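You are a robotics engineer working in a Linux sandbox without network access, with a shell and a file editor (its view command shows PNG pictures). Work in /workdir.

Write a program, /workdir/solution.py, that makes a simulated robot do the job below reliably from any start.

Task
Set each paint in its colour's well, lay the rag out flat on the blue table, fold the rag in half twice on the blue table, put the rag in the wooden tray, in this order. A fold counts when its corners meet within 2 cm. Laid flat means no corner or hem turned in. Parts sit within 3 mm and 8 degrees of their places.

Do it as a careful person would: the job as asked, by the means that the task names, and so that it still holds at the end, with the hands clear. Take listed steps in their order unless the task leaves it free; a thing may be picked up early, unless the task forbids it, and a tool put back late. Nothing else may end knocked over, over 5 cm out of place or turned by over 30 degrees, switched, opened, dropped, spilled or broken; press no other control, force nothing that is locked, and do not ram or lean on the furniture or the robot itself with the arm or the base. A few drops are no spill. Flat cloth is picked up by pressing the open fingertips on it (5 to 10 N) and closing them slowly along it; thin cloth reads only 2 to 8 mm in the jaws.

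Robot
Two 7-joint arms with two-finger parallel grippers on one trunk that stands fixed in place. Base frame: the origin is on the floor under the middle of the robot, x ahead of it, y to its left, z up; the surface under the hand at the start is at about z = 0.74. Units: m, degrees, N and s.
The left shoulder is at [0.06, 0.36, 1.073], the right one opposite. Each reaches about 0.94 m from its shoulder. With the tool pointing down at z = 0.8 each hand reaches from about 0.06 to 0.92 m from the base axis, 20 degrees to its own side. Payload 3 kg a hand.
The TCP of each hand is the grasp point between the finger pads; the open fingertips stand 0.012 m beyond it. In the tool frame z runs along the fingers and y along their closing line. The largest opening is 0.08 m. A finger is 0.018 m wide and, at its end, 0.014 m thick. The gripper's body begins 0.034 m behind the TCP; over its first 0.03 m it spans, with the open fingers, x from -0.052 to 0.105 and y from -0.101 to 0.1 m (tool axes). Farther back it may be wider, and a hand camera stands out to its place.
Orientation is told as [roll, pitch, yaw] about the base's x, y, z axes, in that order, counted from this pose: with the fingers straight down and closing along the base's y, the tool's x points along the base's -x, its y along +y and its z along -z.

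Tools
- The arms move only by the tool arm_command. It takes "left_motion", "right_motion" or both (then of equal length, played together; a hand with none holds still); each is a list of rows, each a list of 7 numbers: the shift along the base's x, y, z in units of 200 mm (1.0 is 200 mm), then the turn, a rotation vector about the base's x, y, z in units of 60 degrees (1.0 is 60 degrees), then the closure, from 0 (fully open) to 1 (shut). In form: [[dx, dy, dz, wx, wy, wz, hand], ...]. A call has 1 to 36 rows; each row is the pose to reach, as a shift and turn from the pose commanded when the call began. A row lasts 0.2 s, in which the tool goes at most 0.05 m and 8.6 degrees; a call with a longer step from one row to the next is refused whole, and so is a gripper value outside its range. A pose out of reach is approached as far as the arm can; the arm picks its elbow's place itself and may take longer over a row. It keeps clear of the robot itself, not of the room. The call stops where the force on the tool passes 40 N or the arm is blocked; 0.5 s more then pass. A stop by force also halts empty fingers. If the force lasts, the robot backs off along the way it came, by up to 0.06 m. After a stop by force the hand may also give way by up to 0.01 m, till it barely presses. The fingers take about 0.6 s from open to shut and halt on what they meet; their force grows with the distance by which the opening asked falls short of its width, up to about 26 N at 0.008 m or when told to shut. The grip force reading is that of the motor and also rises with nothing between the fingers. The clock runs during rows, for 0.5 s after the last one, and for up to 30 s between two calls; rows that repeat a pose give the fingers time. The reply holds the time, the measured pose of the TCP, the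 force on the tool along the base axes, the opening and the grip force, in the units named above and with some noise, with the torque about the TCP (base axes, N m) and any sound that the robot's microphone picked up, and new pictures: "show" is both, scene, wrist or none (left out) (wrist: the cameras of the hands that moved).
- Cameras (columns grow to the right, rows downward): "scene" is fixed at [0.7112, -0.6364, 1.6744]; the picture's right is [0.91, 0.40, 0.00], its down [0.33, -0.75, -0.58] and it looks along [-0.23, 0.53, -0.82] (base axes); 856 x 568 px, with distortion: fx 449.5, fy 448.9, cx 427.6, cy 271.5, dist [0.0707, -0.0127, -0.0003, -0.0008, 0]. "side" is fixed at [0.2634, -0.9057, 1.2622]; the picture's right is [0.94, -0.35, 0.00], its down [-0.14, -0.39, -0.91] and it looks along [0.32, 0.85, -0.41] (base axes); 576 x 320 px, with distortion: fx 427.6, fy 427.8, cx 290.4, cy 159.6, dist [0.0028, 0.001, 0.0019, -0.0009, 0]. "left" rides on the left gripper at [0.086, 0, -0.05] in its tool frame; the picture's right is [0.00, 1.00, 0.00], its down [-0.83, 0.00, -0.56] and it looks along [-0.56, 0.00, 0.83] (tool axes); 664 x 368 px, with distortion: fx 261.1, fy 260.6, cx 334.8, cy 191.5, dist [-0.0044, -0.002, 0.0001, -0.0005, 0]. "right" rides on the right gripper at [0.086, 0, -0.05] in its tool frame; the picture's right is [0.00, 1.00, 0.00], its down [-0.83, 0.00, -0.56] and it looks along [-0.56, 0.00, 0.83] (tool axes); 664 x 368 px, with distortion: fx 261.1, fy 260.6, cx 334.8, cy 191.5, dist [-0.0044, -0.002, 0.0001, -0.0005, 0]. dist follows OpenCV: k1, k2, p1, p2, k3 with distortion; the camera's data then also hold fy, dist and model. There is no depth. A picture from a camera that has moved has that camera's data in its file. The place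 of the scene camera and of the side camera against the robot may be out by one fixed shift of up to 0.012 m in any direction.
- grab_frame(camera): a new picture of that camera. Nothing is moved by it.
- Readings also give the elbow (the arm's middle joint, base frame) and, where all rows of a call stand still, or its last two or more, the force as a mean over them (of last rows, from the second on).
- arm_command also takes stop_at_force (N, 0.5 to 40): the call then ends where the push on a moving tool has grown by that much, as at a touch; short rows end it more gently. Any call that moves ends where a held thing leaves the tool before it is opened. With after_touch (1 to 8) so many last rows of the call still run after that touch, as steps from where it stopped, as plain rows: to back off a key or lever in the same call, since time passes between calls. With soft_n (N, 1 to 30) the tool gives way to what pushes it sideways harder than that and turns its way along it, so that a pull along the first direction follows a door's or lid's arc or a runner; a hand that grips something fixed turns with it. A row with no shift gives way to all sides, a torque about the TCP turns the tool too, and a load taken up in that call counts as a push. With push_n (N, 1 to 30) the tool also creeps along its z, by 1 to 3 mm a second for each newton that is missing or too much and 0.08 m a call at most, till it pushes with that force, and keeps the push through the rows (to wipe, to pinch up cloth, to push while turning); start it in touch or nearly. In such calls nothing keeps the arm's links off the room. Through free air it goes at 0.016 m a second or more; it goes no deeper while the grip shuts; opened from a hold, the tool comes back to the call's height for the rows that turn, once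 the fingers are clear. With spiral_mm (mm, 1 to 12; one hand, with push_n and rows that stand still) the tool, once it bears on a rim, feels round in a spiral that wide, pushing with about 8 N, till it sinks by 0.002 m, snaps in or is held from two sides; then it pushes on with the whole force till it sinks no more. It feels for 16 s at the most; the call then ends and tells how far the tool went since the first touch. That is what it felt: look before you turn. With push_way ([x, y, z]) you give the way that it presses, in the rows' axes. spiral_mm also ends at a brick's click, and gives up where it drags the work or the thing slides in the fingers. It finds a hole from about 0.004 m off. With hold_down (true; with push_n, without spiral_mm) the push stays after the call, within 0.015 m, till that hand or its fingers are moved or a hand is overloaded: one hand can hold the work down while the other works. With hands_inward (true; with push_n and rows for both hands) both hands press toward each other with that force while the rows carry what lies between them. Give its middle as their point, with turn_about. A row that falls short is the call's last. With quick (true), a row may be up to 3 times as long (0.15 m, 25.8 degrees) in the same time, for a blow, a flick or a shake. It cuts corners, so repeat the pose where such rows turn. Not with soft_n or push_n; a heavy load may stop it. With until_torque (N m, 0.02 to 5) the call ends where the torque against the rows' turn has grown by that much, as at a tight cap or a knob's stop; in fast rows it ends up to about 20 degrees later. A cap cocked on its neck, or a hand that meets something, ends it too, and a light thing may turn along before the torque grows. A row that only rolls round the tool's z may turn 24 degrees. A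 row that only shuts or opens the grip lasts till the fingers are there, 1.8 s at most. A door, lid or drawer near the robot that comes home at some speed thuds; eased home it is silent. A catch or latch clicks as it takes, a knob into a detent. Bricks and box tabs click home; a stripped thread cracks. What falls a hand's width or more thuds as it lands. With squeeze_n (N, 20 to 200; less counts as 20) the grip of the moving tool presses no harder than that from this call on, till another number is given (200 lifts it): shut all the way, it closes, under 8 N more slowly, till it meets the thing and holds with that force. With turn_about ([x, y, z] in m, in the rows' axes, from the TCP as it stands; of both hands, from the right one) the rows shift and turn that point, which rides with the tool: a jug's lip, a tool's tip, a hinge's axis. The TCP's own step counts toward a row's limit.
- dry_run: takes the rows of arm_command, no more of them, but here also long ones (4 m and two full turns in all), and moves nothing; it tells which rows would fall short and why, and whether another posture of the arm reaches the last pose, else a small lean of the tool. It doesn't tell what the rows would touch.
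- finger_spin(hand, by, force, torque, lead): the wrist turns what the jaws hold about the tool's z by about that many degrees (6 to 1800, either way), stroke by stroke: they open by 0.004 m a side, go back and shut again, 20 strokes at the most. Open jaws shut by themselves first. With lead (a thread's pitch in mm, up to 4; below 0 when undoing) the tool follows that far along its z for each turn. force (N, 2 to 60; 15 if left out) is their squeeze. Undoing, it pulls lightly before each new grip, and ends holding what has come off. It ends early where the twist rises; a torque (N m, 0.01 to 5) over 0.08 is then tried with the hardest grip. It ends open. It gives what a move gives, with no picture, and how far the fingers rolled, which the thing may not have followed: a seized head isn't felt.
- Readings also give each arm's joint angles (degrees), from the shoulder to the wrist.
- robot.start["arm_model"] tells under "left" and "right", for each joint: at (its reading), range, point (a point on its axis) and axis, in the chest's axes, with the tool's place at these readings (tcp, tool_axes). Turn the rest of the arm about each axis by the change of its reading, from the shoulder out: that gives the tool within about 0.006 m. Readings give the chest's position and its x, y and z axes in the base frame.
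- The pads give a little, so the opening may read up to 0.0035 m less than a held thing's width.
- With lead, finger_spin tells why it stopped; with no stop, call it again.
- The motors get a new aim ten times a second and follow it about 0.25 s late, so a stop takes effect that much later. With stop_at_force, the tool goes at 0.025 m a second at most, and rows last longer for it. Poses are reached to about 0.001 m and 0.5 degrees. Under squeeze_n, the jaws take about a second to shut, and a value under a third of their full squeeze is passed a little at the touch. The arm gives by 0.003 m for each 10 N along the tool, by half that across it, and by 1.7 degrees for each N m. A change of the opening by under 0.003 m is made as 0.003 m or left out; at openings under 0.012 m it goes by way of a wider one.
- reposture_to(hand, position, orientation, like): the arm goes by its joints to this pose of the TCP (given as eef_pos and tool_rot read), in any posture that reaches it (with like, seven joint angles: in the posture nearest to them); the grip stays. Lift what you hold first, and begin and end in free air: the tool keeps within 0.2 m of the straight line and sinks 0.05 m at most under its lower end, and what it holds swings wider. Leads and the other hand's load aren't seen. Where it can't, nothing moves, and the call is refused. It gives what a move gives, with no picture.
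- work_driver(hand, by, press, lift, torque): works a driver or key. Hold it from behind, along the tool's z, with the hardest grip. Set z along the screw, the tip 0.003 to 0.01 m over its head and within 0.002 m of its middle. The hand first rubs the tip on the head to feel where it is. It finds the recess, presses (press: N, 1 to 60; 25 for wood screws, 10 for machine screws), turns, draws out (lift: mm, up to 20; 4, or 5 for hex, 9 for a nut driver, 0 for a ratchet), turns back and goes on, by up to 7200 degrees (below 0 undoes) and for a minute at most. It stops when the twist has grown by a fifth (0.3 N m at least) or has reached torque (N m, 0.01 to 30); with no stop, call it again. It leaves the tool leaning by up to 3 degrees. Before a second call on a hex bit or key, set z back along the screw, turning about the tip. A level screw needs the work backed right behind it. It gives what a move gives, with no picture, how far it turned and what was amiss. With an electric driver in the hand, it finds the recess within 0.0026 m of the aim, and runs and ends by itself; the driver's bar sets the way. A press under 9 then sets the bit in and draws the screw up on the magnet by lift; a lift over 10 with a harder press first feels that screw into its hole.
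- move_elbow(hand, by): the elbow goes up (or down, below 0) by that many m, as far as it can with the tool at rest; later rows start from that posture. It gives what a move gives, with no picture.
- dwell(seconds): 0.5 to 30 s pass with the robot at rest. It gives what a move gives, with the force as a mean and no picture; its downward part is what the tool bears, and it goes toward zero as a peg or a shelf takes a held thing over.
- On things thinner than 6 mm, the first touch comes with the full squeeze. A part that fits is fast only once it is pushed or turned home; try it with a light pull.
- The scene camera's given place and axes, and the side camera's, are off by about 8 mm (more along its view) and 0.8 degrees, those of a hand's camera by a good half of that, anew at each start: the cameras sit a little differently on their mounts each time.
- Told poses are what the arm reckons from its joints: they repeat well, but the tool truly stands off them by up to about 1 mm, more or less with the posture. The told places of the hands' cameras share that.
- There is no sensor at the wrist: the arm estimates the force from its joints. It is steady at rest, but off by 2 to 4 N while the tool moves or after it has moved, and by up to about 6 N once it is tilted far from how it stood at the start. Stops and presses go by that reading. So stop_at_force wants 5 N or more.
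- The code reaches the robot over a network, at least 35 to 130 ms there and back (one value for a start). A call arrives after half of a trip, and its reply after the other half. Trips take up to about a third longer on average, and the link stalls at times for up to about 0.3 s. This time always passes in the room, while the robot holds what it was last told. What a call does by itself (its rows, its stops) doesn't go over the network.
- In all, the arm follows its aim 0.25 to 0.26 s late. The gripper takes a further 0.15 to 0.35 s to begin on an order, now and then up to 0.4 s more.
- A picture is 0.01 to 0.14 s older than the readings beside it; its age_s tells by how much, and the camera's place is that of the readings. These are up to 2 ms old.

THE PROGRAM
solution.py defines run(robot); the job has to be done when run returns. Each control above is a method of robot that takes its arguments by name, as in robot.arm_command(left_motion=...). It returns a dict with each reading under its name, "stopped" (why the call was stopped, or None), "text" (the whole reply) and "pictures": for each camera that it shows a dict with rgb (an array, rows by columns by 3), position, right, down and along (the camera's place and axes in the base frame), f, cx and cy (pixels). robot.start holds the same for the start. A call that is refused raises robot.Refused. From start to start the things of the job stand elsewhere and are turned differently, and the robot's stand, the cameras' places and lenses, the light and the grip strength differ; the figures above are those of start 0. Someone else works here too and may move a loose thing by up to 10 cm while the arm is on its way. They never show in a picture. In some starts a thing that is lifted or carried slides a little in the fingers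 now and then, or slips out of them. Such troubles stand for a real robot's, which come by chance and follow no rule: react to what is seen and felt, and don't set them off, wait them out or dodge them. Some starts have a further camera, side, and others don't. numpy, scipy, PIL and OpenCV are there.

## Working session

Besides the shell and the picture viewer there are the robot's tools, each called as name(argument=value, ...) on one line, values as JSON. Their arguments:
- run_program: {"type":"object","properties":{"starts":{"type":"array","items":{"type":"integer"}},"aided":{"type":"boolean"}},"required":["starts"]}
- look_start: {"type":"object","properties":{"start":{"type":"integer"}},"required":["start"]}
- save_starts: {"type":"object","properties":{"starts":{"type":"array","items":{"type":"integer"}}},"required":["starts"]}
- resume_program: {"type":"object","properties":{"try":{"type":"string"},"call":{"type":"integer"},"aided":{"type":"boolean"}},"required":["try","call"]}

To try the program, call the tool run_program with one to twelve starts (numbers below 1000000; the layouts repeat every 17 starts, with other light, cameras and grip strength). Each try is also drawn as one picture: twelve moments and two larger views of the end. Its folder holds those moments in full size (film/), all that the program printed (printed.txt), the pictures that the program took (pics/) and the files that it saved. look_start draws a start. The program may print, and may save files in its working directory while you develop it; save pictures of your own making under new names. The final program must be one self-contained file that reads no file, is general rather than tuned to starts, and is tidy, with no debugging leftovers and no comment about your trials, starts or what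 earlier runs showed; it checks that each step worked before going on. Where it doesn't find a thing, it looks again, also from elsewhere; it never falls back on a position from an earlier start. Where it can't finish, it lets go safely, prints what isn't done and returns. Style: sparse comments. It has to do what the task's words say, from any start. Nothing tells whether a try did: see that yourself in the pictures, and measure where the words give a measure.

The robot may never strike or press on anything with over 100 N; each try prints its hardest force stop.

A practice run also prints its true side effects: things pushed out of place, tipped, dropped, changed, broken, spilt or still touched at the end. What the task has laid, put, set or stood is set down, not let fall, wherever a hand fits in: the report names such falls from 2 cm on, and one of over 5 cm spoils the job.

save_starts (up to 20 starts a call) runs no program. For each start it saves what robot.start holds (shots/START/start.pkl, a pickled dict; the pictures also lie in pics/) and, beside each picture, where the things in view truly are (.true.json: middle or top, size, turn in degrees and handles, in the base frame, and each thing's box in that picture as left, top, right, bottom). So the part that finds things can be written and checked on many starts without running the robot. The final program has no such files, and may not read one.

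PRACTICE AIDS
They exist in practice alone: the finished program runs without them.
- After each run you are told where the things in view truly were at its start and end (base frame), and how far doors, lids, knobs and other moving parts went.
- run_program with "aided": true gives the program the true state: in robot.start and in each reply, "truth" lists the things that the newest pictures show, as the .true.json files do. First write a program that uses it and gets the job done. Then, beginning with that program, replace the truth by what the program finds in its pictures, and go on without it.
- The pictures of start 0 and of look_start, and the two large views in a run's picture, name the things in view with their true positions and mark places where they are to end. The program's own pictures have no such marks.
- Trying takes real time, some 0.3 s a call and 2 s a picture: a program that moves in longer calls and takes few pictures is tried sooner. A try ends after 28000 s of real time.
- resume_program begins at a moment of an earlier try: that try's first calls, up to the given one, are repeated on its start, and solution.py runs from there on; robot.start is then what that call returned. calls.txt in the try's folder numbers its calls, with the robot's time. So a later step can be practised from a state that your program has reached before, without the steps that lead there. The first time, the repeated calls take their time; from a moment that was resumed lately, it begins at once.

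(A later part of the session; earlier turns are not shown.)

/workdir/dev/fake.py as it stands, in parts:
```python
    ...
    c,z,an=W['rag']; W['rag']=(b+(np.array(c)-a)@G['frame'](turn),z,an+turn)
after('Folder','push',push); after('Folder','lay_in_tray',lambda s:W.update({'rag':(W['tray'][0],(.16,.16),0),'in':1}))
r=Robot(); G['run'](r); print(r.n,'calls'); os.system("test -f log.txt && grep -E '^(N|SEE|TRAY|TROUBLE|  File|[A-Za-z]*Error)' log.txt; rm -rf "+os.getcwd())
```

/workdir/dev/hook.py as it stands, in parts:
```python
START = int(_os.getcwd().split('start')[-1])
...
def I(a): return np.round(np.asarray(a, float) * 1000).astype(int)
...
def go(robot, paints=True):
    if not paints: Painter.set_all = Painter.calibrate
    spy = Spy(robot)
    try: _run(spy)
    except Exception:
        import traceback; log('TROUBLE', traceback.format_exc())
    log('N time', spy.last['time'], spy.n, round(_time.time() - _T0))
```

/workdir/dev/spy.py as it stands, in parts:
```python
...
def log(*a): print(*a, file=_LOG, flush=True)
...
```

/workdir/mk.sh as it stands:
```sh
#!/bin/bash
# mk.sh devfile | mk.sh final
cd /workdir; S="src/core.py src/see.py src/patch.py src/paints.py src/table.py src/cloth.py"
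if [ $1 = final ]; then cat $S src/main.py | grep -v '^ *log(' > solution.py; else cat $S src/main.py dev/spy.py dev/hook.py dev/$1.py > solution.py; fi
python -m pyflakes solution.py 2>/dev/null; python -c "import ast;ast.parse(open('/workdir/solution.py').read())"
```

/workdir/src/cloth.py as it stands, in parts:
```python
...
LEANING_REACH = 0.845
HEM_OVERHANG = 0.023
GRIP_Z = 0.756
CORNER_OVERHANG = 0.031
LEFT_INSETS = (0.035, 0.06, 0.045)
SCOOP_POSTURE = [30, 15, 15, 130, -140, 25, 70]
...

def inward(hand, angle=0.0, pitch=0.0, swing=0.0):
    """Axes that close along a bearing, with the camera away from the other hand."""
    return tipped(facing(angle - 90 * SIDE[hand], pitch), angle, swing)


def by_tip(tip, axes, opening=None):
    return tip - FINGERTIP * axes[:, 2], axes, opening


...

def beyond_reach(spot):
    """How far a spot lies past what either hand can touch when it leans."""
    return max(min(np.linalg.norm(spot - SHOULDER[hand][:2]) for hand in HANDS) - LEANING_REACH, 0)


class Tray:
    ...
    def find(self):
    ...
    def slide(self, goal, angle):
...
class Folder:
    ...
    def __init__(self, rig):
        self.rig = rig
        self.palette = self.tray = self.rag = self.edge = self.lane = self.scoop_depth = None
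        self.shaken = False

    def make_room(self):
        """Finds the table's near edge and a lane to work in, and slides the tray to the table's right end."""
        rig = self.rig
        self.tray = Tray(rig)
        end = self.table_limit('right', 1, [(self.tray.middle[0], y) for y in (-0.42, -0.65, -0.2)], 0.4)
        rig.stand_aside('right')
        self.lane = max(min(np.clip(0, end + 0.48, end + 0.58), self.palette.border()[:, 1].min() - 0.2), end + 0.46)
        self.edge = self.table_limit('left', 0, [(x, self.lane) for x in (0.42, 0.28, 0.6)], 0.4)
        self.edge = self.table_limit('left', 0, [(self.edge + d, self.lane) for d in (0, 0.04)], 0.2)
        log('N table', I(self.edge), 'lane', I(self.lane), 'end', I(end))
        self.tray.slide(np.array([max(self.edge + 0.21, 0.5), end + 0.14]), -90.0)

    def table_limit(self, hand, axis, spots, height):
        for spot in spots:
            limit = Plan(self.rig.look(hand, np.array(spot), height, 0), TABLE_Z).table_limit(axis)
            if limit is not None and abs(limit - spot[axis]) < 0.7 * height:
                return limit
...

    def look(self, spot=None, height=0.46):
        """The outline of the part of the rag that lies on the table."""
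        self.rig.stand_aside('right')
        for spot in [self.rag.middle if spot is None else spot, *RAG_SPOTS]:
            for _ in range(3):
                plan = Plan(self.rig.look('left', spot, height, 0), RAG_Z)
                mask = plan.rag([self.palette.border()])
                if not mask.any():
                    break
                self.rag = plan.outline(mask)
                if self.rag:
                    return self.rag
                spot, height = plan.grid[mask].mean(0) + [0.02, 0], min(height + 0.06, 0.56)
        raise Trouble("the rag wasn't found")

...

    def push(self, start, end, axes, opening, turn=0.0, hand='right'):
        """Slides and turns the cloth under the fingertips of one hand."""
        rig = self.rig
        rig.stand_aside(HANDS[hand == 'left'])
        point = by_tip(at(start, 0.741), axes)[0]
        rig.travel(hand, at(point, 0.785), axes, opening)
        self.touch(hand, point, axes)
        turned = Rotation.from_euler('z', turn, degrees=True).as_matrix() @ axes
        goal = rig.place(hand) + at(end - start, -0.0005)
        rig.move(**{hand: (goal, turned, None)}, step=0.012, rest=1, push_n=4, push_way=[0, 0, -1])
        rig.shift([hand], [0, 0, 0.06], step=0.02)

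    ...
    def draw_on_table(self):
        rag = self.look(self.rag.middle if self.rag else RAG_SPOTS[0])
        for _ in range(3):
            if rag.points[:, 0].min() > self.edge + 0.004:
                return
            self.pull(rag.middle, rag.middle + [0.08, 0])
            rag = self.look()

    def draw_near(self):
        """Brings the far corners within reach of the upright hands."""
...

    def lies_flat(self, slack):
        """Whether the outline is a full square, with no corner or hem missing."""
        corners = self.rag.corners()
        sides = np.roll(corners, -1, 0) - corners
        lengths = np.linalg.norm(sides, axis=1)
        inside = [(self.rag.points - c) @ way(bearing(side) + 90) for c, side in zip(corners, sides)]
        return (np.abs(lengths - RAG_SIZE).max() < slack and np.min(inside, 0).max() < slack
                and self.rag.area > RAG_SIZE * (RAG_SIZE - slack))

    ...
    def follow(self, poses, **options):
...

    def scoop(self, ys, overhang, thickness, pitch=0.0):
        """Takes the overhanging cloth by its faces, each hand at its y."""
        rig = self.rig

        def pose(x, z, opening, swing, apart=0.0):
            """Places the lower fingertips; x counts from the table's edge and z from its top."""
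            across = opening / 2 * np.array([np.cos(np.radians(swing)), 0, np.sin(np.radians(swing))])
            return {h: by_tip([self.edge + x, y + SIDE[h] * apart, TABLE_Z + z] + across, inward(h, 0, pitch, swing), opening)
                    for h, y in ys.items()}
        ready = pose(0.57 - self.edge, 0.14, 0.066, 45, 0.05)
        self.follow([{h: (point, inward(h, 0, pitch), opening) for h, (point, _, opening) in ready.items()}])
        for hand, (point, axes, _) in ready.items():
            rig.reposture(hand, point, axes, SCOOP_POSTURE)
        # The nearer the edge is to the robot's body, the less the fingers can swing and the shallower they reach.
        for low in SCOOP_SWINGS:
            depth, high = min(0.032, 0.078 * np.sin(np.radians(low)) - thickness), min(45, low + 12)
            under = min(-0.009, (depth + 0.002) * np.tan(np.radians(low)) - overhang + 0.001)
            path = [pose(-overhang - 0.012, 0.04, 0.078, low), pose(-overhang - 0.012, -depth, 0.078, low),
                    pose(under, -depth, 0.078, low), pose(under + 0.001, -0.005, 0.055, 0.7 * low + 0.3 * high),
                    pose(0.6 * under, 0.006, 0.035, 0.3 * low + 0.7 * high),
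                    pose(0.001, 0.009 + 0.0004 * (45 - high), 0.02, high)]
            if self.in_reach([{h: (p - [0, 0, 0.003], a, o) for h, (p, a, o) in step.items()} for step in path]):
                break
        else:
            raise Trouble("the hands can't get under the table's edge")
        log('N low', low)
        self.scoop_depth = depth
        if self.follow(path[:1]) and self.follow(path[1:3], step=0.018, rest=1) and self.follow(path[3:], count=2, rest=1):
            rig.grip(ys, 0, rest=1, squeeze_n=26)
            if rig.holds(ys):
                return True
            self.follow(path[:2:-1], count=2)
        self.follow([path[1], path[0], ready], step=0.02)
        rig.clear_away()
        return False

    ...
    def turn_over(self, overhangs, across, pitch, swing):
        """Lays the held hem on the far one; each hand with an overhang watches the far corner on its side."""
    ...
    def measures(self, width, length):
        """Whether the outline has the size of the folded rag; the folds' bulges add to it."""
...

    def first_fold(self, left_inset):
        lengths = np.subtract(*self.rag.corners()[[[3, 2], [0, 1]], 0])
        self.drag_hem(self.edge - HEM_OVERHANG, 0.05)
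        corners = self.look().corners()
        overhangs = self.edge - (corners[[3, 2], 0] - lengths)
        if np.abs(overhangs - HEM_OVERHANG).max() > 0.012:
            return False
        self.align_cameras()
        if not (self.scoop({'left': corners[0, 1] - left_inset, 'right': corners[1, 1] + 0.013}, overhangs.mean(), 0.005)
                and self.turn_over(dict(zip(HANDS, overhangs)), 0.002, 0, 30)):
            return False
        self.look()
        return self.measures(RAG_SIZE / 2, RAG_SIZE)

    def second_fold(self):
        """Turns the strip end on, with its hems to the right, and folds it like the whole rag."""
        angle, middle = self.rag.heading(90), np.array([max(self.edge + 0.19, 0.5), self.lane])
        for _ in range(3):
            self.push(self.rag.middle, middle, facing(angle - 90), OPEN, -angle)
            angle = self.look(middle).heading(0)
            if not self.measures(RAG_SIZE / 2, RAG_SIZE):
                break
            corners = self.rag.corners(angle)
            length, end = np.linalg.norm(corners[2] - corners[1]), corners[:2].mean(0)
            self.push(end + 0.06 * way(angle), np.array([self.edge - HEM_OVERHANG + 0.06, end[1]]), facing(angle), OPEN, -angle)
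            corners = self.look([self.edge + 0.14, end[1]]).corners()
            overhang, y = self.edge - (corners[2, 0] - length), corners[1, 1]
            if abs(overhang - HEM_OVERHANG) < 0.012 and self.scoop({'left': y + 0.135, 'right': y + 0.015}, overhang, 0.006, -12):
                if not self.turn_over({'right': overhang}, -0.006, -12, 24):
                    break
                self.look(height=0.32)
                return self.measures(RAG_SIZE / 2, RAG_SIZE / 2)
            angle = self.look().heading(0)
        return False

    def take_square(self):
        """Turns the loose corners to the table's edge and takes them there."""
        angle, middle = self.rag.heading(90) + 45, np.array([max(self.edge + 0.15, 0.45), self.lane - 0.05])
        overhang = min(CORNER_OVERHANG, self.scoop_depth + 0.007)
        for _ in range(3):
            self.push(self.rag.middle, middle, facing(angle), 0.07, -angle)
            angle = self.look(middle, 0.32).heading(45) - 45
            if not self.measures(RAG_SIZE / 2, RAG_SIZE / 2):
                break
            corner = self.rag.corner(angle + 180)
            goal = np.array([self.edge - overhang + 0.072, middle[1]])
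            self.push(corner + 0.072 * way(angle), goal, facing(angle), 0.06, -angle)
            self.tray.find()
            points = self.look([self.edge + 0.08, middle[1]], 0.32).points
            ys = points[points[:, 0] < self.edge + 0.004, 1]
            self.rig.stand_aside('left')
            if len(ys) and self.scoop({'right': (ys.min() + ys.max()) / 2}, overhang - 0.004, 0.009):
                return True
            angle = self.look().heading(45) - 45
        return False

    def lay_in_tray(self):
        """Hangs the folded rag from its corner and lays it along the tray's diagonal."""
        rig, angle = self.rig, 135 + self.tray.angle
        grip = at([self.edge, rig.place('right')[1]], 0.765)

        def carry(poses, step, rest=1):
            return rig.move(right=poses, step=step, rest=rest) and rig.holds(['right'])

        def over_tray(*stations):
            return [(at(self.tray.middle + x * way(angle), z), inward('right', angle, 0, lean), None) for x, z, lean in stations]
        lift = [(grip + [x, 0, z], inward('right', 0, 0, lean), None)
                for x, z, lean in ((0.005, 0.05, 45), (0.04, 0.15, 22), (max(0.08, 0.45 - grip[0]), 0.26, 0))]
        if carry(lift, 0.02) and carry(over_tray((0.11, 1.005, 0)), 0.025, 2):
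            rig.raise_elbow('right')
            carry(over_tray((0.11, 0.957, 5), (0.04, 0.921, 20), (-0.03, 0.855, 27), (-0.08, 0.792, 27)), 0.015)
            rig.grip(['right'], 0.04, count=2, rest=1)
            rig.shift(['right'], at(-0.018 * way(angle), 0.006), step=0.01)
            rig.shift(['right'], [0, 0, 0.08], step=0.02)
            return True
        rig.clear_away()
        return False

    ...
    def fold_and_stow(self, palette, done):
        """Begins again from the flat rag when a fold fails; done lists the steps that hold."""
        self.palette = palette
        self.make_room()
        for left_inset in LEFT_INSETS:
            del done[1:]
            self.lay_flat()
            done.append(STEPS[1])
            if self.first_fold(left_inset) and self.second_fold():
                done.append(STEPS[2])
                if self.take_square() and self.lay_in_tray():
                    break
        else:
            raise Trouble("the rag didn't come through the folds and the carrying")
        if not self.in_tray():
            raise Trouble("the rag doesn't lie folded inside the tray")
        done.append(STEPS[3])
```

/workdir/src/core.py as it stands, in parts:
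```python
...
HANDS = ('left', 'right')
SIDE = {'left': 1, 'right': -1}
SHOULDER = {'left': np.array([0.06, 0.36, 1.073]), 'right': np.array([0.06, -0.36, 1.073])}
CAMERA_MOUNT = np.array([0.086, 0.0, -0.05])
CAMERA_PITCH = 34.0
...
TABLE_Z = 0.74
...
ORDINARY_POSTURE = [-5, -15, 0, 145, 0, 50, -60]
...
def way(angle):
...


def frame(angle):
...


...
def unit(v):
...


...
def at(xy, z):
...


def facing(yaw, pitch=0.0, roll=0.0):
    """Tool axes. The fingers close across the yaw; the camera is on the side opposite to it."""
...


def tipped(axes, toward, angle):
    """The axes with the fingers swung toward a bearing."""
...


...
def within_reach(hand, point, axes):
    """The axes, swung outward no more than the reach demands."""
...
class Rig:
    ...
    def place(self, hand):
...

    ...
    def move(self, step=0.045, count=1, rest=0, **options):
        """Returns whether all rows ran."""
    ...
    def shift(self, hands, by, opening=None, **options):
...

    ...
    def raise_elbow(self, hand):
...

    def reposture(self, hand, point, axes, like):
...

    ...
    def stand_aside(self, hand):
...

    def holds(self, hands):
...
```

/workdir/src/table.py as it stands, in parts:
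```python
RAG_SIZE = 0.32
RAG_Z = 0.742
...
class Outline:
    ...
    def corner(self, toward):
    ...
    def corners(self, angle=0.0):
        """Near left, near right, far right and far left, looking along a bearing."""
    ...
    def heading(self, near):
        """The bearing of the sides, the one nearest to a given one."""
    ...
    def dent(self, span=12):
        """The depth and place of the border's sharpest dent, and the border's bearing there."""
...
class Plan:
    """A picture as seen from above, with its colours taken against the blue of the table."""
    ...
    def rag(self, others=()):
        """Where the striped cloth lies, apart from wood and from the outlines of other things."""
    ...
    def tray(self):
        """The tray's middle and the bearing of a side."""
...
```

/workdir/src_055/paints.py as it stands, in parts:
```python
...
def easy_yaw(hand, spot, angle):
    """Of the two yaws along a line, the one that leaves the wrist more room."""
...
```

```bash
cd /workdir && python - <<'EOF'
p='src/cloth.py'; s=open(p).read()
def rep(a,b):
    global s
    assert s.count(a)==1,(s.count(a),a); s=s.replace(a,b)
rep('''def inward(hand, angle=0.0, pitch=0.0, swing=0.0):
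    """Axes that close along a bearing, with the camera away from the other hand."""
    return tipped(facing(angle - 90 * SIDE[hand], pitch), angle, swing)
''','''def closing(side, angle=0.0, pitch=0.0, swing=0.0):
    """Axes that close along a bearing, with the camera on its 'left' or 'right' side."""
    return tipped(facing(angle - 90 * SIDE[side], pitch), angle, swing)
''')
s=s.replace('inward(','closing(')
rep('''def beyond_reach(spot):
    """How far a spot lies past what either hand can touch when it leans."""
    return max(min(np.linalg.norm(spot - SHOULDER[hand][:2]) for hand in HANDS) - LEANING_REACH, 0)
''','''def nearer_hand(spot):
    return 'left' if spot[1] > 0 else 'right'


def beyond_reach(spot):
    """How far a spot lies past what either hand can touch when it leans."""
    return max(np.linalg.norm(spot - SHOULDER[nearer_hand(spot)][:2]) - LEANING_REACH, 0)
''')
rep("self.edge = self.lane = self.scoop_depth = None","self.edge = self.end = self.lane = None")
rep("        self.scoop_depth = depth\n","")
rep("        end = self.table_limit('right', 1,","        self.end = end = self.table_limit('right', 1,")
rep("self.tray.slide(np.array([max(self.edge + 0.21, 0.5), end + 0.14]), -90.0)",
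    "x = self.edge + 0.42 if self.edge < CRAMPED_EDGE else max(self.edge + 0.21, 0.5)\n        self.tray.slide(np.array([x, end + 0.14]), -90.0)")
rep("GRIP_Z = 0.756\n","GRIP_Z = 0.756\nCRAMPED_EDGE = 0.28\n")
rep('''    def look(self, spot=None, height=0.46):
        """The outline of the part of the rag that lies on the table."""
        self.rig.stand_aside('right')
''','''    def look(self, spot=None, height=0.46, hand='left'):
        """The outline of the part of the rag that lies on the table."""
        self.rig.stand_aside(OTHER[hand])
''')
rep("Plan(self.rig.look('left', spot, height, 0), RAG_Z)","Plan(self.rig.look(hand, spot, height, 0), RAG_Z)")
rep('''    def push(self, start, end, axes, opening, turn=0.0, hand='right'):
        """Slides and turns the cloth under the fingertips of one hand."""''','''    def push(self, start, end, axes, opening, turn=0.0, hand='right', spread=0.0):
        """Slides, turns or spreads the cloth under the fingertips of one hand."""''')
rep("rig.stand_aside(HANDS[hand == 'left'])","rig.stand_aside(OTHER[hand])")
rep("(goal, turned, None)}, step=0.012, rest=1, push_n=4","(goal, turned, opening + spread)}, step=0.012, count=3, rest=1, push_n=4")
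rep('''    def lies_flat(self, slack):''','''    def iron(self):
        """Spreads out a pleat that shows as a dent in a hem."""
        for _ in range(2):
            depth, spot, angle = self.rag.dent()
            log('N dent', I(depth))
            if depth < 0.0035:
                return
            inside = self.rag.middle - spot
            along = -np.sign(inside @ way(angle)) * way(angle)
            spot, hand = spot + 0.008 * unit(inside), nearer_hand(spot)
            axes = within_reach(hand, at(spot + 0.02 * unit(spot), 0.745), facing(easy_yaw(hand, spot, angle + 90)))
            self.push(spot, spot + 0.012 * along, axes, 0.0, 0, hand, 0.024)
            self.look()

    def lies_flat(self, slack):''')
rep('''                self.look()
                if self.lies_flat(0.014):''','''                self.look()
                self.iron()
                if self.lies_flat(0.014):''')
a=s.index("    def scoop(self"); b=s.index("        # The nearer the edge")
s=s[:a]+'''    def scoop(self, spots, overhang, thickness, pitch=0.0, angle=0.0):
        """Takes the overhanging cloth by its faces, at spots on the table's edge; angle points into the table."""
        rig = self.rig

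        def pose(x, z, opening, swing, apart=0.0):
            """Places the lower fingertips; x counts from the table's edge and z from its top."""
            x, z = (x, z) + opening / 2 * way(swing)
            return {h: by_tip(at(spot + (x, SIDE[h] * apart) @ frame(angle), TABLE_Z + z),
                              closing('left' if angle else h, angle, pitch, swing), opening) for h, spot in spots.items()}
        inside = 0.05 if angle else 0.57 - self.edge
        ready = pose(inside, 0.14, 0.066, 45, 0.05)
        self.follow([pose(inside, 0.16, 0.066, 0, 0.05)])
        for hand, (point, axes, _) in ready.items():
            rig.reposture(hand, point, axes, ORDINARY_POSTURE if angle else SCOOP_POSTURE)
'''+s[b:]
rep("rig.grip(ys, 0, rest=1","rig.grip(spots, 0, rest=1"); rep("rig.holds(ys)","rig.holds(spots)")
rep('''        if not (self.scoop({'left': corners[0, 1] - left_inset, 'right': corners[1, 1] + 0.013}, overhangs.mean(), 0.005)
                and self.turn_over(dict(zip(HANDS, overhangs)), 0.002, 0, 30)):
''','''        spots = {'left': (self.edge, corners[0, 1] - left_inset), 'right': (self.edge, corners[1, 1] + 0.013)}
        if not (self.scoop(spots, overhangs.mean(), 0.005) and self.turn_over(dict(zip(HANDS, overhangs)), 0.002, 0, 30)):
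''')
rep('''            if abs(overhang - HEM_OVERHANG) < 0.012 and self.scoop({'left': y + 0.135, 'right': y + 0.015}, overhang, 0.006, -12):
''','''            spots = {'left': (self.edge, y + 0.135), 'right': (self.edge, y + 0.015)}
            if abs(overhang - HEM_OVERHANG) < 0.012 and self.scoop(spots, overhang, 0.006, -12):
''')
a=s.index("    def take_square(self)"); b=s.index("            rig.grip(['right'], 0.04, count=2, rest=1)\n            rig.shift(['right'], at(-0.018")
s=s[:a]+'''    def take_square(self, brink, inward):
        """Turns the loose corners to a spot on the table's edge and takes them there."""
        angle, middle = self.rag.heading(90) + 45, brink + max(0.15, 0.45 - brink @ way(inward) if not inward else 0) * way(inward)
        hand = 'right' if inward else 'left'
        for _ in range(3):
            self.push(self.rag.middle, middle, facing(angle), 0.07, inward - angle)
            angle = self.look(middle, 0.32, hand).heading(inward + 45) - 45
            if not self.measures(RAG_SIZE / 2, RAG_SIZE / 2):
                break
            spot = self.rag.corner(angle + 180) + 0.072 * way(angle)
            self.push(spot, brink + (0.072 - CORNER_OVERHANG) * way(inward), facing(angle), 0.06, inward - angle)
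            self.tray.find()
            inside, along = frame(inward) @ (self.look(brink + 0.08 * way(inward), 0.32, hand).points - brink).T
            along = along[inside < 0.004]
            self.rig.stand_aside('left')
            if len(along) and self.scoop({'right': brink + (along.min() + along.max()) / 2 * way(inward + 90)},
                                         CORNER_OVERHANG - 0.004, 0.009, 0, inward):
                return True
            angle = self.look(hand=hand).heading(inward + 45) - 45
        return False

    def lay_in_tray(self, inward):
        """Hangs the folded rag from its corner and lays it along the tray's diagonal."""
        rig, angle, side = self.rig, 135 + self.tray.angle, 'left' if inward else 'right'
        grip = rig.place('right')[:2]

        def carry(poses, step, rest=1):
            return rig.move(right=poses, step=step, rest=rest) and rig.holds(['right'])

        def over_tray(*stations):
            return [(at(self.tray.middle + x * way(angle), z), closing(side, angle, 0, lean), None) for x, z, lean in stations]
        lift = [(at(grip + x * way(inward), z), closing(side, inward, 0, lean), None)
                for x, z, lean in ((0.005, 0.815, 45), (0.04, 0.915, 22), (0.12, 1.025, 0))]
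        if carry(lift, 0.02) and carry(over_tray((0.11, 1.005, 0)), 0.025, 2):
            rig.raise_elbow('right')
            carry(over_tray((0.11, 0.957, 5), (0.04, 0.921, 20), (-0.03, 0.855, 27), (-0.08, 0.792, 27)), 0.015)
'''+s[b:]
rep('''                if self.take_square() and self.lay_in_tray():
''','''                brink, inward = self.pick_brink()
                if self.take_square(brink, inward) and self.lay_in_tray(inward):
''')
rep('''    def take_square(self, brink, inward):''','''    def pick_brink(self):
        """A spot on the table's edge where the fingers can reach deep, and the bearing from it into the table."""
        if self.edge >= CRAMPED_EDGE:
            return np.array([self.edge, self.lane - 0.05]), 0.0
        self.rig.stand_aside('left')
        x = self.edge + 0.14
        return np.array([x, self.table_limit('right', 1, [(x, self.end + d) for d in (0, 0.04)], 0.2)]), 90.0

    def take_square(self, brink, inward):''')
rep("brink + max(0.15, 0.45 - brink @ way(inward) if not inward else 0) * way(inward)","brink + 0.15 * way(inward)")
s=s.replace("at(spot + (x, SIDE[h] * apart) @ frame(angle), TABLE_Z + z)","at(spot + [x, SIDE[h] * apart] @ frame(angle), TABLE_Z + z)")
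open(p,'w').write(s)
p='src/core.py'; s=open(p).read()
rep("SIDE = {'left': 1, 'right': -1}\n","SIDE = {'left': 1, 'right': -1}\nOTHER = {'left': 'right', 'right': 'left'}\n")
open(p,'w').write(s)
EOF
cat > dev/r5.py <<'EOF'

def run(robot): go(robot, START % 17 != 6)
EOF
./mk.sh r5; cat dev/fake.py | head -40; python dev/fake.py | tail -3
```

```text
"""runs solution.run against a crude fake robot with a painted scene, to catch plain errors"""
import sys, os, json, pickle, numpy as np, runpy, tempfile, cv2
from scipy.spatial.transform import Rotation as R
start=pickle.load(open('/workdir/shots/0/start.pkl','rb')); os.chdir(tempfile.mkdtemp(suffix='_start0')); G=runpy.run_path('/workdir/solution.py'); G=G['run'].__globals__
W=dict(rag=((0.56,0.15),(0.3,0.22),0),tray=((0.55,-0.08),-62))
def render(p):
    v=G['View'](dict(p,rgb=np.zeros((368,664,3),np.uint8))); px=np.stack(np.meshgrid(np.arange(664),np.arange(368)),-1); q=v.ground(px,0.741); im=np.zeros((368,664,3),np.uint8); im[:]=(50,25,20)
    im[(q[...,0]>0.345)&(q[...,1]>-0.51)]=(90,115,135); t=np.abs((v.ground(px,0.77)-W['tray'][0])@G['frame'](W['tray'][1]).T).max(-1); im[t<0.12]=(190,155,110)
    c,s,a=W['rag']; r=(q-c)@G['frame'](a).T; m=(np.abs(r)<np.array(s)/2).all(-1); im[m]=(190,185,170); im[m&(r[...,1]%0.045<0.009)]=(190,100,68); return im
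class Robot:
    class Refused(Exception): pass
    def __init__(s): s.start=dict(start); s.st=dict(start); s.n=0
    def rep(s): s.n+=1; return dict(s.st, stopped=None, text='')
    def arm_command(s,**k):
        for h in ('left','right'):
            if h+'_motion' in k:
                m=np.array(k[h+'_motion']); assert len(m)<=36; d=np.diff(np.r_[np.zeros((1,7)),m],axis=0); json.dumps(k)
                assert np.linalg.norm(d[:,:3],axis=1).max()*0.2<=0.0501,(s.n,d)
                s.st[h+'_eef_pos']=list(np.array(s.st[h+'_eef_pos'])+m[-1,:3]*0.2)
                s.st[h+'_tool_rot']=list((R.from_rotvec(m[-1,3:6]*60,degrees=True)*R.from_euler('xyz',s.st[h+'_tool_rot'],degrees=True)).as_euler('xyz',degrees=True))
                s.st[h+'_finger_gap']=max(0.003,0.08*(1-m[-1,6]))
        return s.rep()
    def grab_frame(s,camera):
        if camera=='scene': return s.rep()
        r,p,y=s.st[camera+'_tool_rot']; A=G['facing'](y,p,r); P=dict(start['pictures'][camera],position=s.st[camera+'_eef_pos']+A@G['CAMERA_MOUNT'],right=A@[0,1,0],down=A@[-.829,0,-.559],along=A@[-.559,0,.829]); P['rgb']=render(P)
        return dict(s.rep(),pictures={camera:P})
    def move_elbow(s,**k): return s.rep()
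    def dry_run(s,**k): json.dumps(k); return dict(text='every row is in reach')
    def reposture_to(s,hand,position,orientation,like=None): s.st[hand+'_eef_pos']=position; s.st[hand+'_tool_rot']=orientation; return s.rep()
    def dwell(s,**k): return s.rep()
def calibrate(s):
    s.palette=object.__new__(G['Palette']); s.palette.middle=np.array([0.6,0.55]); s.palette.angle=30
G['Painter'].calibrate=calibrate; G['Painter'].set_all=calibrate
def after(cls,name,fn):
    f=getattr(G[cls],name)
    def g(s,*a,**k): r=f(s,*a,**k); fn(s,*a); return r
    setattr(G[cls],name,g)
after('Tray','hand_pose',lambda s,m,a,rise=0: rise==0.001 and W.update(tray=(m,a),rag=(m,(.16,.16),a) if W.get('in') else W['rag']))
after('Folder','shake_out',lambda s:W.update(rag=((0.58,0),(.316,.316),0)))
after('Folder','drag_hem',lambda s,x,i:W.update(rag=((x+.158,0),(.316,.316),0)))
TypeError: <lambda>() takes 1 positional argument but 2 were given
N time 0.0 185 9
185 calls
```

```bash
cd /workdir && sed -n 40,60p dev/fake.py; sed -i "s/after('Folder','lay_in_tray',lambda s:/after('Folder','lay_in_tray',lambda s,*a:/" dev/fake.py; python dev/fake.py | tail -3; sed 's/0\.345/0.245/' dev/fake.py > /tmp/fake2.py; python /tmp/fake2.py | tail -4
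```

```text
after('Folder','drag_hem',lambda s,x,i:W.update(rag=((x+.158,0),(.316,.316),0)))
after('Folder','turn_over',lambda s,t,a,p,w:W.update(rag=((0.56,0),(.16,.316 if p==0 else .16),0)))
def push(s,a,b,axes,op,turn=0,hand=0):
    c,z,an=W['rag']; W['rag']=(b+(np.array(c)-a)@G['frame'](turn),z,an+turn)
after('Folder','push',push); after('Folder','lay_in_tray',lambda s:W.update({'rag':(W['tray'][0],(.16,.16),0),'in':1}))
r=Robot(); G['run'](r); print(r.n,'calls'); os.system("test -f log.txt && grep -E '^(N|SEE|TRAY|TROUBLE|  File|[A-Za-z]*Error)' log.txt; rm -rf "+os.getcwd())
N time 0.0 198 10
Done
198 calls
TRAY [549 -82] -62 None
N time 0.0 196 11
Done
196 calls
```

run_program(starts=[6,23,40,57,213,214,215,216,217,218,219,220], aided=true)

```text
start 6: the program ran to its end; ended at 422 s after 234 calls; force stops 0; side effects: none; picture: runs/061_start6/film.png
truly, at the start (base frame, m): enamel palette middle [0.499, 0.372, 0.745], turned 59.0 degrees; paint pan middle [0.314, 0.455, 0.751], turned -86.0 degrees; paint pan middle [0.321, 0.362, 0.751], turned -81.0 degrees; paint pan middle [0.307, 0.547, 0.751], turned -91.0 degrees; paint pan middle [0.31, 0.501, 0.751], turned -81.0 degrees; paint pan middle [0.317, 0.408, 0.751], turned -91.0 degrees; rag middle [0.467, 0.144, 0.75], its own corners [[0.326, 0.244, 0.741], [0.329, 0.07, 0.744], [0.614, 0.023, 0.741], [0.604, 0.235, 0.741]], 59% lying open; blue table top [0.595, 0.14, 0.74], turned 90.0 degrees; cloth tray top [0.512, -0.154, 0.745], turned -74.0 degrees; wooden tray middle [0.512, -0.154, 0.755], turned -74.0 degrees; grey paint tray middle [0.314, 0.455, 0.745], turned -86.0 degrees
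truly, at the end (base frame, m): enamel palette middle [0.499, 0.372, 0.745], turned 59.0 degrees; paint pan middle [0.314, 0.455, 0.751], turned -86.0 degrees; paint pan middle [0.321, 0.362, 0.751], turned -81.0 degrees; paint pan middle [0.307, 0.547, 0.751], turned -91.0 degrees; paint pan middle [0.31, 0.501, 0.751], turned -81.0 degrees; paint pan middle [0.317, 0.408, 0.751], turned -91.0 degrees; rag middle [0.513, -0.158, 0.75], its own corners [[0.453, -0.256, 0.75], [0.462, -0.254, 0.754], [0.461, -0.243, 0.759], [0.46, -0.251, 0.746]], 27% lying open; blue table top [0.595, 0.14, 0.74], turned 90.0 degrees; cloth tray top [0.516, -0.153, 0.745], turned -74.0 degrees; grey paint tray middle [0.314, 0.455, 0.745], turned -86.0 degrees; wooden tray middle [0.516, -0.153, 0.755], turned -74.0 degrees
Done

start 23: the program ran to its end; ended at 411 s after 232 calls; force stops 0; side effects: none; picture: runs/061_start23/film.png
truly, at the start (base frame, m): enamel palette middle [0.499, 0.372, 0.745], turned 59.0 degrees; paint pan middle [0.314, 0.455, 0.751], turned -86.0 degrees; paint pan middle [0.32, 0.362, 0.751], turned -81.0 degrees; paint pan middle [0.307, 0.548, 0.751], turned -91.0 degrees; paint pan middle [0.31, 0.501, 0.751], turned -81.0 degrees; paint pan middle [0.317, 0.409, 0.751], turned -91.0 degrees; rag middle [0.467, 0.144, 0.75], its own corners [[0.325, 0.244, 0.741], [0.329, 0.07, 0.744], [0.614, 0.023, 0.741], [0.604, 0.236, 0.741]], 59% lying open; blue table top [0.595, 0.14, 0.74], turned 90.0 degrees; cloth tray top [0.512, -0.154, 0.745], turned -74.0 degrees; wooden tray middle [0.512, -0.154, 0.755], turned -74.0 degrees; grey paint tray middle [0.314, 0.455, 0.745], turned -86.0 degrees
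truly, at the end (base frame, m): enamel palette middle [0.499, 0.372, 0.745], turned 59.0 degrees; paint pan middle [0.314, 0.455, 0.751], turned -86.0 degrees; paint pan middle [0.32, 0.362, 0.751], turned -81.0 degrees; paint pan middle [0.307, 0.548, 0.751], turned -91.0 degrees; paint pan middle [0.31, 0.501, 0.751], turned -81.0 degrees; paint pan middle [0.317, 0.409, 0.751], turned -91.0 degrees; rag middle [0.514, -0.153, 0.75], its own corners [[0.462, -0.245, 0.748], [0.468, -0.247, 0.75], [0.452, -0.24, 0.754], [0.453, -0.247, 0.746]], 28% lying open; blue table top [0.595, 0.14, 0.74], turned 90.0 degrees; cloth tray top [0.514, -0.149, 0.745], turned -74.0 degrees; grey paint tray middle [0.314, 0.455, 0.745], turned -86.0 degrees; wooden tray middle [0.514, -0.149, 0.755], turned -74.0 degrees
Done

start 40: the program ran to its end; ended at 255 s after 166 calls; force stops 0; side effects: none; picture: runs/061_start40/film.png
truly, at the start (base frame, m): enamel palette middle [0.499, 0.372, 0.745], turned 59.0 degrees; paint pan middle [0.314, 0.455, 0.751], turned -86.0 degrees; paint pan middle [0.32, 0.362, 0.751], turned -81.0 degrees; paint pan middle [0.307, 0.548, 0.751], turned -91.0 degrees; paint pan middle [0.31, 0.501, 0.751], turned -81.0 degrees; paint pan middle [0.317, 0.409, 0.751], turned -91.0 degrees; rag middle [0.467, 0.144, 0.75], its own corners [[0.325, 0.244, 0.741], [0.329, 0.07, 0.744], [0.614, 0.023, 0.741], [0.604, 0.236, 0.741]], 59% lying open; blue table top [0.595, 0.14, 0.74], turned 90.0 degrees; cloth tray top [0.512, -0.154, 0.745], turned -74.0 degrees; wooden tray middle [0.512, -0.154, 0.755], turned -74.0 degrees; grey paint tray middle [0.314, 0.455, 0.745], turned -86.0 degrees
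truly, at the end (base frame, m): enamel palette middle [0.499, 0.372, 0.745], turned 59.0 degrees; paint pan middle [0.314, 0.455, 0.751], turned -86.0 degrees; paint pan middle [0.32, 0.362, 0.751], turned -81.0 degrees; paint pan middle [0.307, 0.548, 0.751], turned -91.0 degrees; paint pan middle [0.31, 0.501, 0.751], turned -81.0 degrees; paint pan middle [0.317, 0.409, 0.751], turned -91.0 degrees; rag middle [0.38, 0.061, 0.744], its own corners [[0.233, 0.215, 0.724], [0.241, -0.102, 0.744], [0.506, -0.032, 0.756], [0.537, 0.196, 0.75]], 87% lying open; blue table top [0.595, 0.14, 0.74], turned 90.0 degrees; cloth tray top [0.511, -0.157, 0.745], turned -74.0 degrees; grey paint tray middle [0.314, 0.455, 0.745], turned -86.0 degrees; wooden tray middle [0.511, -0.157, 0.755], turned -74.0 degrees
Stopped: the rag wasn't found
Not done: fold the rag twice, put the rag in the wooden tray

start 57: the program ran to its end; ended at 409 s after 236 calls; force stops 0; side effects: none; picture: runs/061_start57/film.png
truly, at the start (base frame, m): enamel palette middle [0.499, 0.372, 0.745], turned 59.0 degrees; paint pan middle [0.314, 0.455, 0.751], turned -86.0 degrees; paint pan middle [0.321, 0.362, 0.751], turned -81.0 degrees; paint pan middle [0.307, 0.547, 0.751], turned -91.0 degrees; paint pan middle [0.31, 0.501, 0.751], turned -81.0 degrees; paint pan middle [0.317, 0.408, 0.751], turned -91.0 degrees; rag middle [0.467, 0.144, 0.75], its own corners [[0.326, 0.244, 0.741], [0.329, 0.07, 0.744], [0.614, 0.023, 0.741], [0.604, 0.235, 0.741]], 59% lying open; blue table top [0.595, 0.14, 0.74], turned 90.0 degrees; cloth tray top [0.512, -0.154, 0.745], turned -74.0 degrees; wooden tray middle [0.512, -0.154, 0.755], turned -74.0 degrees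; grey paint tray middle [0.314, 0.455, 0.745], turned -86.0 degrees
truly, at the end (base frame, m): enamel palette middle [0.499, 0.372, 0.745], turned 59.0 degrees; paint pan middle [0.314, 0.455, 0.751], turned -86.0 degrees; paint pan middle [0.321, 0.362, 0.751], turned -81.0 degrees; paint pan middle [0.307, 0.547, 0.751], turned -91.0 degrees; paint pan middle [0.31, 0.501, 0.751], turned -81.0 degrees; paint pan middle [0.317, 0.408, 0.751], turned -91.0 degrees; rag middle [0.506, -0.161, 0.75], its own corners [[0.459, -0.255, 0.752], [0.461, -0.256, 0.753], [0.454, -0.25, 0.757], [0.449, -0.256, 0.746]], 27% lying open; blue table top [0.595, 0.14, 0.74], turned 90.0 degrees; cloth tray top [0.509, -0.152, 0.745], turned -74.0 degrees; grey paint tray middle [0.314, 0.455, 0.745], turned -86.0 degrees; wooden tray middle [0.509, -0.152, 0.755], turned -74.0 degrees
Done

start 213: the program ran to its end; ended at 572 s after 305 calls; force stops 0; side effects: none; picture: runs/061_start213/film.png
truly, at the start (base frame, m): enamel palette middle [0.653, 0.397, 0.745], turned -96.0 degrees; paint pan middle [0.494, 0.487, 0.751], turned -103.0 degrees; paint pan middle [0.473, 0.396, 0.751], turned -98.0 degrees; paint pan middle [0.516, 0.577, 0.751], turned -108.0 degrees; paint pan middle [0.505, 0.532, 0.751], turned -98.0 degrees; paint pan middle [0.484, 0.441, 0.751], turned -108.0 degrees; rag middle [0.617, 0.144, 0.75], its own corners [[0.476, 0.244, 0.741], [0.479, 0.07, 0.744], [0.764, 0.023, 0.741], [0.754, 0.235, 0.741]], 59% lying open; blue table top [0.745, 0.14, 0.74], turned 90.0 degrees; cloth tray top [0.62, -0.118, 0.745], turned -122.0 degrees; wooden tray middle [0.62, -0.118, 0.755], turned -122.0 degrees; grey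 paint tray middle [0.494, 0.487, 0.745], turned -103.0 degrees
truly, at the end (base frame, m): enamel palette middle [0.653, 0.395, 0.745], turned -96.0 degrees; paint pan middle [0.673, 0.479, 0.752], turned -96.0 degrees; paint pan middle [0.667, 0.436, 0.752], turned -96.0 degrees; paint pan middle [0.663, 0.394, 0.752], turned -97.0 degrees; paint pan middle [0.658, 0.351, 0.752], turned -96.0 degrees; paint pan middle [0.654, 0.308, 0.752], turned -96.0 degrees; rag middle [0.614, -0.122, 0.75], its own corners [[0.511, -0.153, 0.748], [0.508, -0.15, 0.751], [0.509, -0.145, 0.759], [0.512, -0.152, 0.746]], 28% lying open; blue table top [0.745, 0.14, 0.74], turned 90.0 degrees; cloth tray top [0.622, -0.118, 0.745], turned -122.0 degrees; grey paint tray middle [0.494, 0.486, 0.745], turned -103.0 degrees; wooden tray middle [0.622, -0.118, 0.755], turned -122.0 degrees
Done

start 214: the program ran to its end; ended at 588 s after 310 calls; force stops 0; side effects: none; picture: runs/061_start214/film.png
truly, at the start (base frame, m): enamel palette middle [0.577, 0.557, 0.745], turned 84.0 degrees; paint pan middle [0.419, 0.531, 0.751], turned -83.0 degrees; paint pan middle [0.43, 0.439, 0.751], turned -78.0 degrees; paint pan middle [0.408, 0.623, 0.751], turned -88.0 degrees; paint pan middle [0.414, 0.577, 0.751], turned -78.0 degrees; paint pan middle [0.425, 0.485, 0.751], turned -88.0 degrees; rag middle [0.567, 0.244, 0.75], its own corners [[0.426, 0.344, 0.741], [0.429, 0.17, 0.744], [0.714, 0.123, 0.741], [0.704, 0.335, 0.741]], 59% lying open; blue table top [0.695, 0.24, 0.74], turned 90.0 degrees; cloth tray top [0.636, -0.047, 0.745], turned -86.0 degrees; wooden tray middle [0.636, -0.047, 0.755], turned -86.0 degrees; grey paint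 tray middle [0.419, 0.531, 0.745], turned -83.0 degrees
truly, at the end (base frame, m): enamel palette middle [0.579, 0.556, 0.745], turned 83.0 degrees; paint pan middle [0.559, 0.472, 0.752], turned -97.0 degrees; paint pan middle [0.564, 0.515, 0.752], turned -97.0 degrees; paint pan middle [0.569, 0.558, 0.752], turned -97.0 degrees; paint pan middle [0.574, 0.6, 0.752], turned -97.0 degrees; paint pan middle [0.58, 0.643, 0.752], turned -97.0 degrees; rag middle [0.639, -0.051, 0.75], its own corners [[0.574, -0.137, 0.747], [0.566, -0.129, 0.75], [0.561, -0.127, 0.757], [0.569, -0.135, 0.746]], 27% lying open; blue table top [0.695, 0.24, 0.74], turned 90.0 degrees; cloth tray top [0.639, -0.041, 0.745], turned -87.0 degrees; grey paint tray middle [0.419, 0.531, 0.745], turned -83.0 degrees
Done

start 215: the program ran to its end; ended at 556 s after 301 calls; force stops 0; side effects: none; picture: runs/061_start215/film.png
truly, at the start (base frame, m): enamel palette middle [0.632, 0.472, 0.745], turned -14.0 degrees; paint pan middle [0.429, 0.47, 0.751], turned -98.0 degrees; paint pan middle [0.416, 0.378, 0.751], turned -93.0 degrees; paint pan middle [0.442, 0.562, 0.751], turned -103.0 degrees; paint pan middle [0.435, 0.516, 0.751], turned -93.0 degrees; paint pan middle [0.423, 0.424, 0.751], turned -103.0 degrees; rag middle [0.567, 0.144, 0.75], its own corners [[0.425, 0.244, 0.741], [0.429, 0.07, 0.744], [0.714, 0.023, 0.741], [0.704, 0.236, 0.741]], 59% lying open; blue table top [0.695, 0.14, 0.74], turned 90.0 degrees; cloth tray top [0.485, -0.171, 0.745], turned -91.0 degrees; wooden tray middle [0.485, -0.171, 0.755], turned -91.0 degrees; grey paint tray middle [0.429, 0.47, 0.745], turned -98.0 degrees
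truly, at the end (base frame, m): enamel palette middle [0.632, 0.474, 0.745], turned -14.0 degrees; paint pan middle [0.552, 0.505, 0.752], turned -14.0 degrees; paint pan middle [0.593, 0.494, 0.752], turned -15.0 degrees; paint pan middle [0.635, 0.484, 0.752], turned -13.0 degrees; paint pan middle [0.676, 0.473, 0.752], turned -13.0 degrees; paint pan middle [0.718, 0.463, 0.752], turned -14.0 degrees; rag middle [0.486, -0.18, 0.751], its own corners [[0.414, -0.259, 0.749], [0.407, -0.254, 0.75], [0.404, -0.249, 0.759], [0.409, -0.253, 0.746]], 26% lying open; blue table top [0.695, 0.14, 0.74], turned 90.0 degrees; cloth tray top [0.491, -0.172, 0.745], turned -91.0 degrees; grey paint tray middle [0.429, 0.47, 0.745], turned -98.0 degrees; wooden tray middle [0.491, -0.172, 0.755], turned -91.0 degrees
Done

start 216: the program ran to its end; ended at 584 s after 311 calls; force stops 0; side effects: none; picture: runs/061_start216/film.png
truly, at the start (base frame, m): enamel palette middle [0.667, 0.545, 0.745], turned -101.0 degrees; paint pan middle [0.533, 0.552, 0.751], turned -87.0 degrees; paint pan middle [0.538, 0.459, 0.751], turned -82.0 degrees; paint pan middle [0.528, 0.645, 0.751], turned -92.0 degrees; paint pan middle [0.53, 0.598, 0.751], turned -82.0 degrees; paint pan middle [0.535, 0.505, 0.751], turned -92.0 degrees; rag middle [0.667, 0.244, 0.75], its own corners [[0.525, 0.344, 0.741], [0.529, 0.17, 0.744], [0.814, 0.123, 0.741], [0.804, 0.336, 0.741]], 59% lying open; blue table top [0.795, 0.24, 0.74], turned 90.0 degrees; cloth tray top [0.75, -0.062, 0.745], turned -97.0 degrees; wooden tray middle [0.75, -0.062, 0.755], turned -97.0 degrees; grey paint tray middle [0.533, 0.552, 0.745], turned -87.0 degrees
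truly, at the end (base frame, m): enamel palette middle [0.668, 0.545, 0.745], turned -101.0 degrees; paint pan middle [0.694, 0.627, 0.752], turned -102.0 degrees; paint pan middle [0.686, 0.586, 0.752], turned -101.0 degrees; paint pan middle [0.677, 0.543, 0.752], turned -101.0 degrees; paint pan middle [0.67, 0.501, 0.752], turned -101.0 degrees; paint pan middle [0.662, 0.458, 0.752], turned -101.0 degrees; rag middle [0.748, -0.075, 0.75], its own corners [[0.665, -0.145, 0.748], [0.66, -0.137, 0.75], [0.659, -0.133, 0.758], [0.663, -0.139, 0.746]], 27% lying open; blue table top [0.795, 0.24, 0.74], turned 90.0 degrees; cloth tray top [0.752, -0.061, 0.745], turned -97.0 degrees; grey paint tray middle [0.533, 0.552, 0.745], turned -87.0 degrees
Done

start 217: the program ran to its end; ended at 532 s after 298 calls; force stops 0; side effects: none; picture: runs/061_start217/film.png
truly, at the start (base frame, m): enamel palette middle [0.62, 0.31, 0.745], turned 88.0 degrees; paint pan middle [0.469, 0.421, 0.751], turned -76.0 degrees; paint pan middle [0.491, 0.33, 0.751], turned -71.0 degrees; paint pan middle [0.447, 0.511, 0.751], turned -81.0 degrees; paint pan middle [0.458, 0.466, 0.751], turned -71.0 degrees; paint pan middle [0.48, 0.375, 0.751], turned -81.0 degrees; rag middle [0.567, 0.094, 0.75], its own corners [[0.425, 0.194, 0.741], [0.429, 0.02, 0.744], [0.714, -0.027, 0.741], [0.704, 0.185, 0.741]], 59% lying open; blue table top [0.695, 0.09, 0.74], turned 90.0 degrees; cloth tray top [0.642, -0.185, 0.745], turned -96.0 degrees; wooden tray middle [0.642, -0.185, 0.755], turned -96.0 degrees; grey paint tray middle [0.469, 0.421, 0.745], turned -76.0 degrees
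truly, at the end (base frame, m): enamel palette middle [0.62, 0.31, 0.745], turned 88.0 degrees; paint pan middle [0.607, 0.224, 0.752], turned -92.0 degrees; paint pan middle [0.609, 0.267, 0.752], turned -92.0 degrees; paint pan middle [0.61, 0.31, 0.752], turned -92.0 degrees; paint pan middle [0.611, 0.353, 0.752], turned -92.0 degrees; paint pan middle [0.613, 0.395, 0.752], turned -92.0 degrees; rag middle [0.641, -0.195, 0.75], its own corners [[0.553, -0.26, 0.755], [0.554, -0.257, 0.756], [0.555, -0.252, 0.761], [0.551, -0.257, 0.746]], 26% lying open; blue table top [0.695, 0.09, 0.74], turned 90.0 degrees; cloth tray top [0.648, -0.188, 0.745], turned -97.0 degrees; grey paint tray middle [0.469, 0.421, 0.745], turned -76.0 degrees; wooden tray middle [0.648, -0.188, 0.755], turned -97.0 degrees
Done

start 218: the program ran to its end; ended at 553 s after 318 calls; force stops 0; side effects: none; picture: runs/061_start218/film.png
truly, at the start (base frame, m): enamel palette middle [0.63, 0.506, 0.745], turned 105.0 degrees; paint pan middle [0.443, 0.534, 0.751], turned -98.0 degrees; paint pan middle [0.429, 0.442, 0.751], turned -93.0 degrees; paint pan middle [0.456, 0.626, 0.751], turned -103.0 degrees; paint pan middle [0.449, 0.58, 0.751], turned -93.0 degrees; paint pan middle [0.436, 0.488, 0.751], turned -103.0 degrees; rag middle [0.567, 0.245, 0.752], its own corners [[0.426, 0.344, 0.741], [0.43, 0.169, 0.744], [0.705, 0.124, 0.741], [0.703, 0.336, 0.741]], 57% lying open; blue table top [0.695, 0.24, 0.74], turned 90.0 degrees; cloth tray top [0.544, 0.02, 0.745], turned -88.0 degrees; wooden tray middle [0.544, 0.02, 0.755], turned -88.0 degrees; grey paint tray middle [0.443, 0.534, 0.745], turned -98.0 degrees
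truly, at the end (base frame, m): enamel palette middle [0.63, 0.506, 0.745], turned 105.0 degrees; paint pan middle [0.642, 0.42, 0.752], turned -75.0 degrees; paint pan middle [0.631, 0.462, 0.752], turned -75.0 degrees; paint pan middle [0.62, 0.504, 0.752], turned -75.0 degrees; paint pan middle [0.609, 0.545, 0.752], turned -76.0 degrees; paint pan middle [0.598, 0.587, 0.752], turned -75.0 degrees; rag middle [0.542, 0.017, 0.75], its own corners [[0.465, -0.06, 0.748], [0.473, -0.062, 0.751], [0.47, -0.057, 0.759], [0.464, -0.059, 0.746]], 27% lying open; blue table top [0.695, 0.24, 0.74], turned 90.0 degrees; cloth tray top [0.546, 0.021, 0.745], turned -89.0 degrees; grey paint tray middle [0.443, 0.534, 0.745], turned -98.0 degrees
Done

start 219: the program ran to its end; ended at 545 s after 305 calls; force stops 0; side effects: none; picture: runs/061_start219/film.png
truly, at the start (base frame, m): enamel palette middle [0.669, 0.414, 0.745], turned 155.0 degrees; paint pan middle [0.461, 0.434, 0.751], turned -89.0 degrees; paint pan middle [0.462, 0.342, 0.751], turned -84.0 degrees; paint pan middle [0.459, 0.527, 0.751], turned -94.0 degrees; paint pan middle [0.46, 0.481, 0.751], turned -84.0 degrees; paint pan middle [0.461, 0.388, 0.751], turned -94.0 degrees; rag middle [0.617, 0.144, 0.752], its own corners [[0.476, 0.244, 0.741], [0.479, 0.07, 0.744], [0.754, 0.023, 0.741], [0.753, 0.237, 0.741]], 57% lying open; blue table top [0.745, 0.14, 0.74], turned 90.0 degrees; cloth tray top [0.635, -0.105, 0.745], turned -63.0 degrees; wooden tray middle [0.635, -0.105, 0.755], turned -63.0 degrees; grey paint tray middle [0.461, 0.434, 0.745], turned -89.0 degrees
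truly, at the end (base frame, m): enamel palette middle [0.669, 0.414, 0.745], turned 155.0 degrees; paint pan middle [0.743, 0.369, 0.752], turned -24.0 degrees; paint pan middle [0.703, 0.387, 0.752], turned -25.0 degrees; paint pan middle [0.664, 0.405, 0.752], turned -25.0 degrees; paint pan middle [0.626, 0.423, 0.752], turned -25.0 degrees; paint pan middle [0.587, 0.441, 0.752], turned -25.0 degrees; rag middle [0.636, -0.112, 0.75], its own corners [[0.603, -0.22, 0.748], [0.601, -0.212, 0.752], [0.596, -0.209, 0.758], [0.605, -0.213, 0.746]], 27% lying open; blue table top [0.745, 0.14, 0.74], turned 90.0 degrees; cloth tray top [0.635, -0.101, 0.745], turned -64.0 degrees; grey paint tray middle [0.461, 0.434, 0.745], turned -89.0 degrees; wooden tray middle [0.635, -0.101, 0.755], turned -64.0 degrees
Done

start 220: the program ran to its end; ended at 569 s after 309 calls; force stops 0; side effects: none; picture: runs/061_start220/film.png
truly, at the start (base frame, m): enamel palette middle [0.633, 0.579, 0.745], turned -103.0 degrees; paint pan middle [0.482, 0.574, 0.751], turned -86.0 degrees; paint pan middle [0.489, 0.481, 0.751], turned -81.0 degrees; paint pan middle [0.475, 0.666, 0.751], turned -91.0 degrees; paint pan middle [0.479, 0.62, 0.751], turned -81.0 degrees; paint pan middle [0.486, 0.528, 0.751], turned -91.0 degrees; rag middle [0.616, 0.246, 0.754], its own corners [[0.476, 0.337, 0.741], [0.481, 0.172, 0.746], [0.752, 0.115, 0.741], [0.751, 0.337, 0.741]], 57% lying open; blue table top [0.745, 0.24, 0.74], turned 90.0 degrees; cloth tray top [0.59, 0.034, 0.745], turned -67.0 degrees; wooden tray middle [0.59, 0.034, 0.755], turned -67.0 degrees; grey paint tray middle [0.482, 0.574, 0.745], turned -86.0 degrees
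truly, at the end (base frame, m): enamel palette middle [0.632, 0.581, 0.745], turned -103.0 degrees; paint pan middle [0.662, 0.663, 0.752], turned -103.0 degrees; paint pan middle [0.652, 0.62, 0.752], turned -104.0 degrees; paint pan middle [0.641, 0.579, 0.752], turned -103.0 degrees; paint pan middle [0.631, 0.537, 0.752], turned -103.0 degrees; paint pan middle [0.622, 0.495, 0.752], turned -102.0 degrees; rag middle [0.587, 0.031, 0.75], its own corners [[0.547, -0.071, 0.748], [0.546, -0.068, 0.751], [0.543, -0.066, 0.757], [0.547, -0.067, 0.746]], 27% lying open; blue table top [0.745, 0.24, 0.74], turned 90.0 degrees; cloth tray top [0.59, 0.039, 0.745], turned -68.0 degrees; grey paint tray middle [0.482, 0.574, 0.745], turned -86.0 degrees
Done
```

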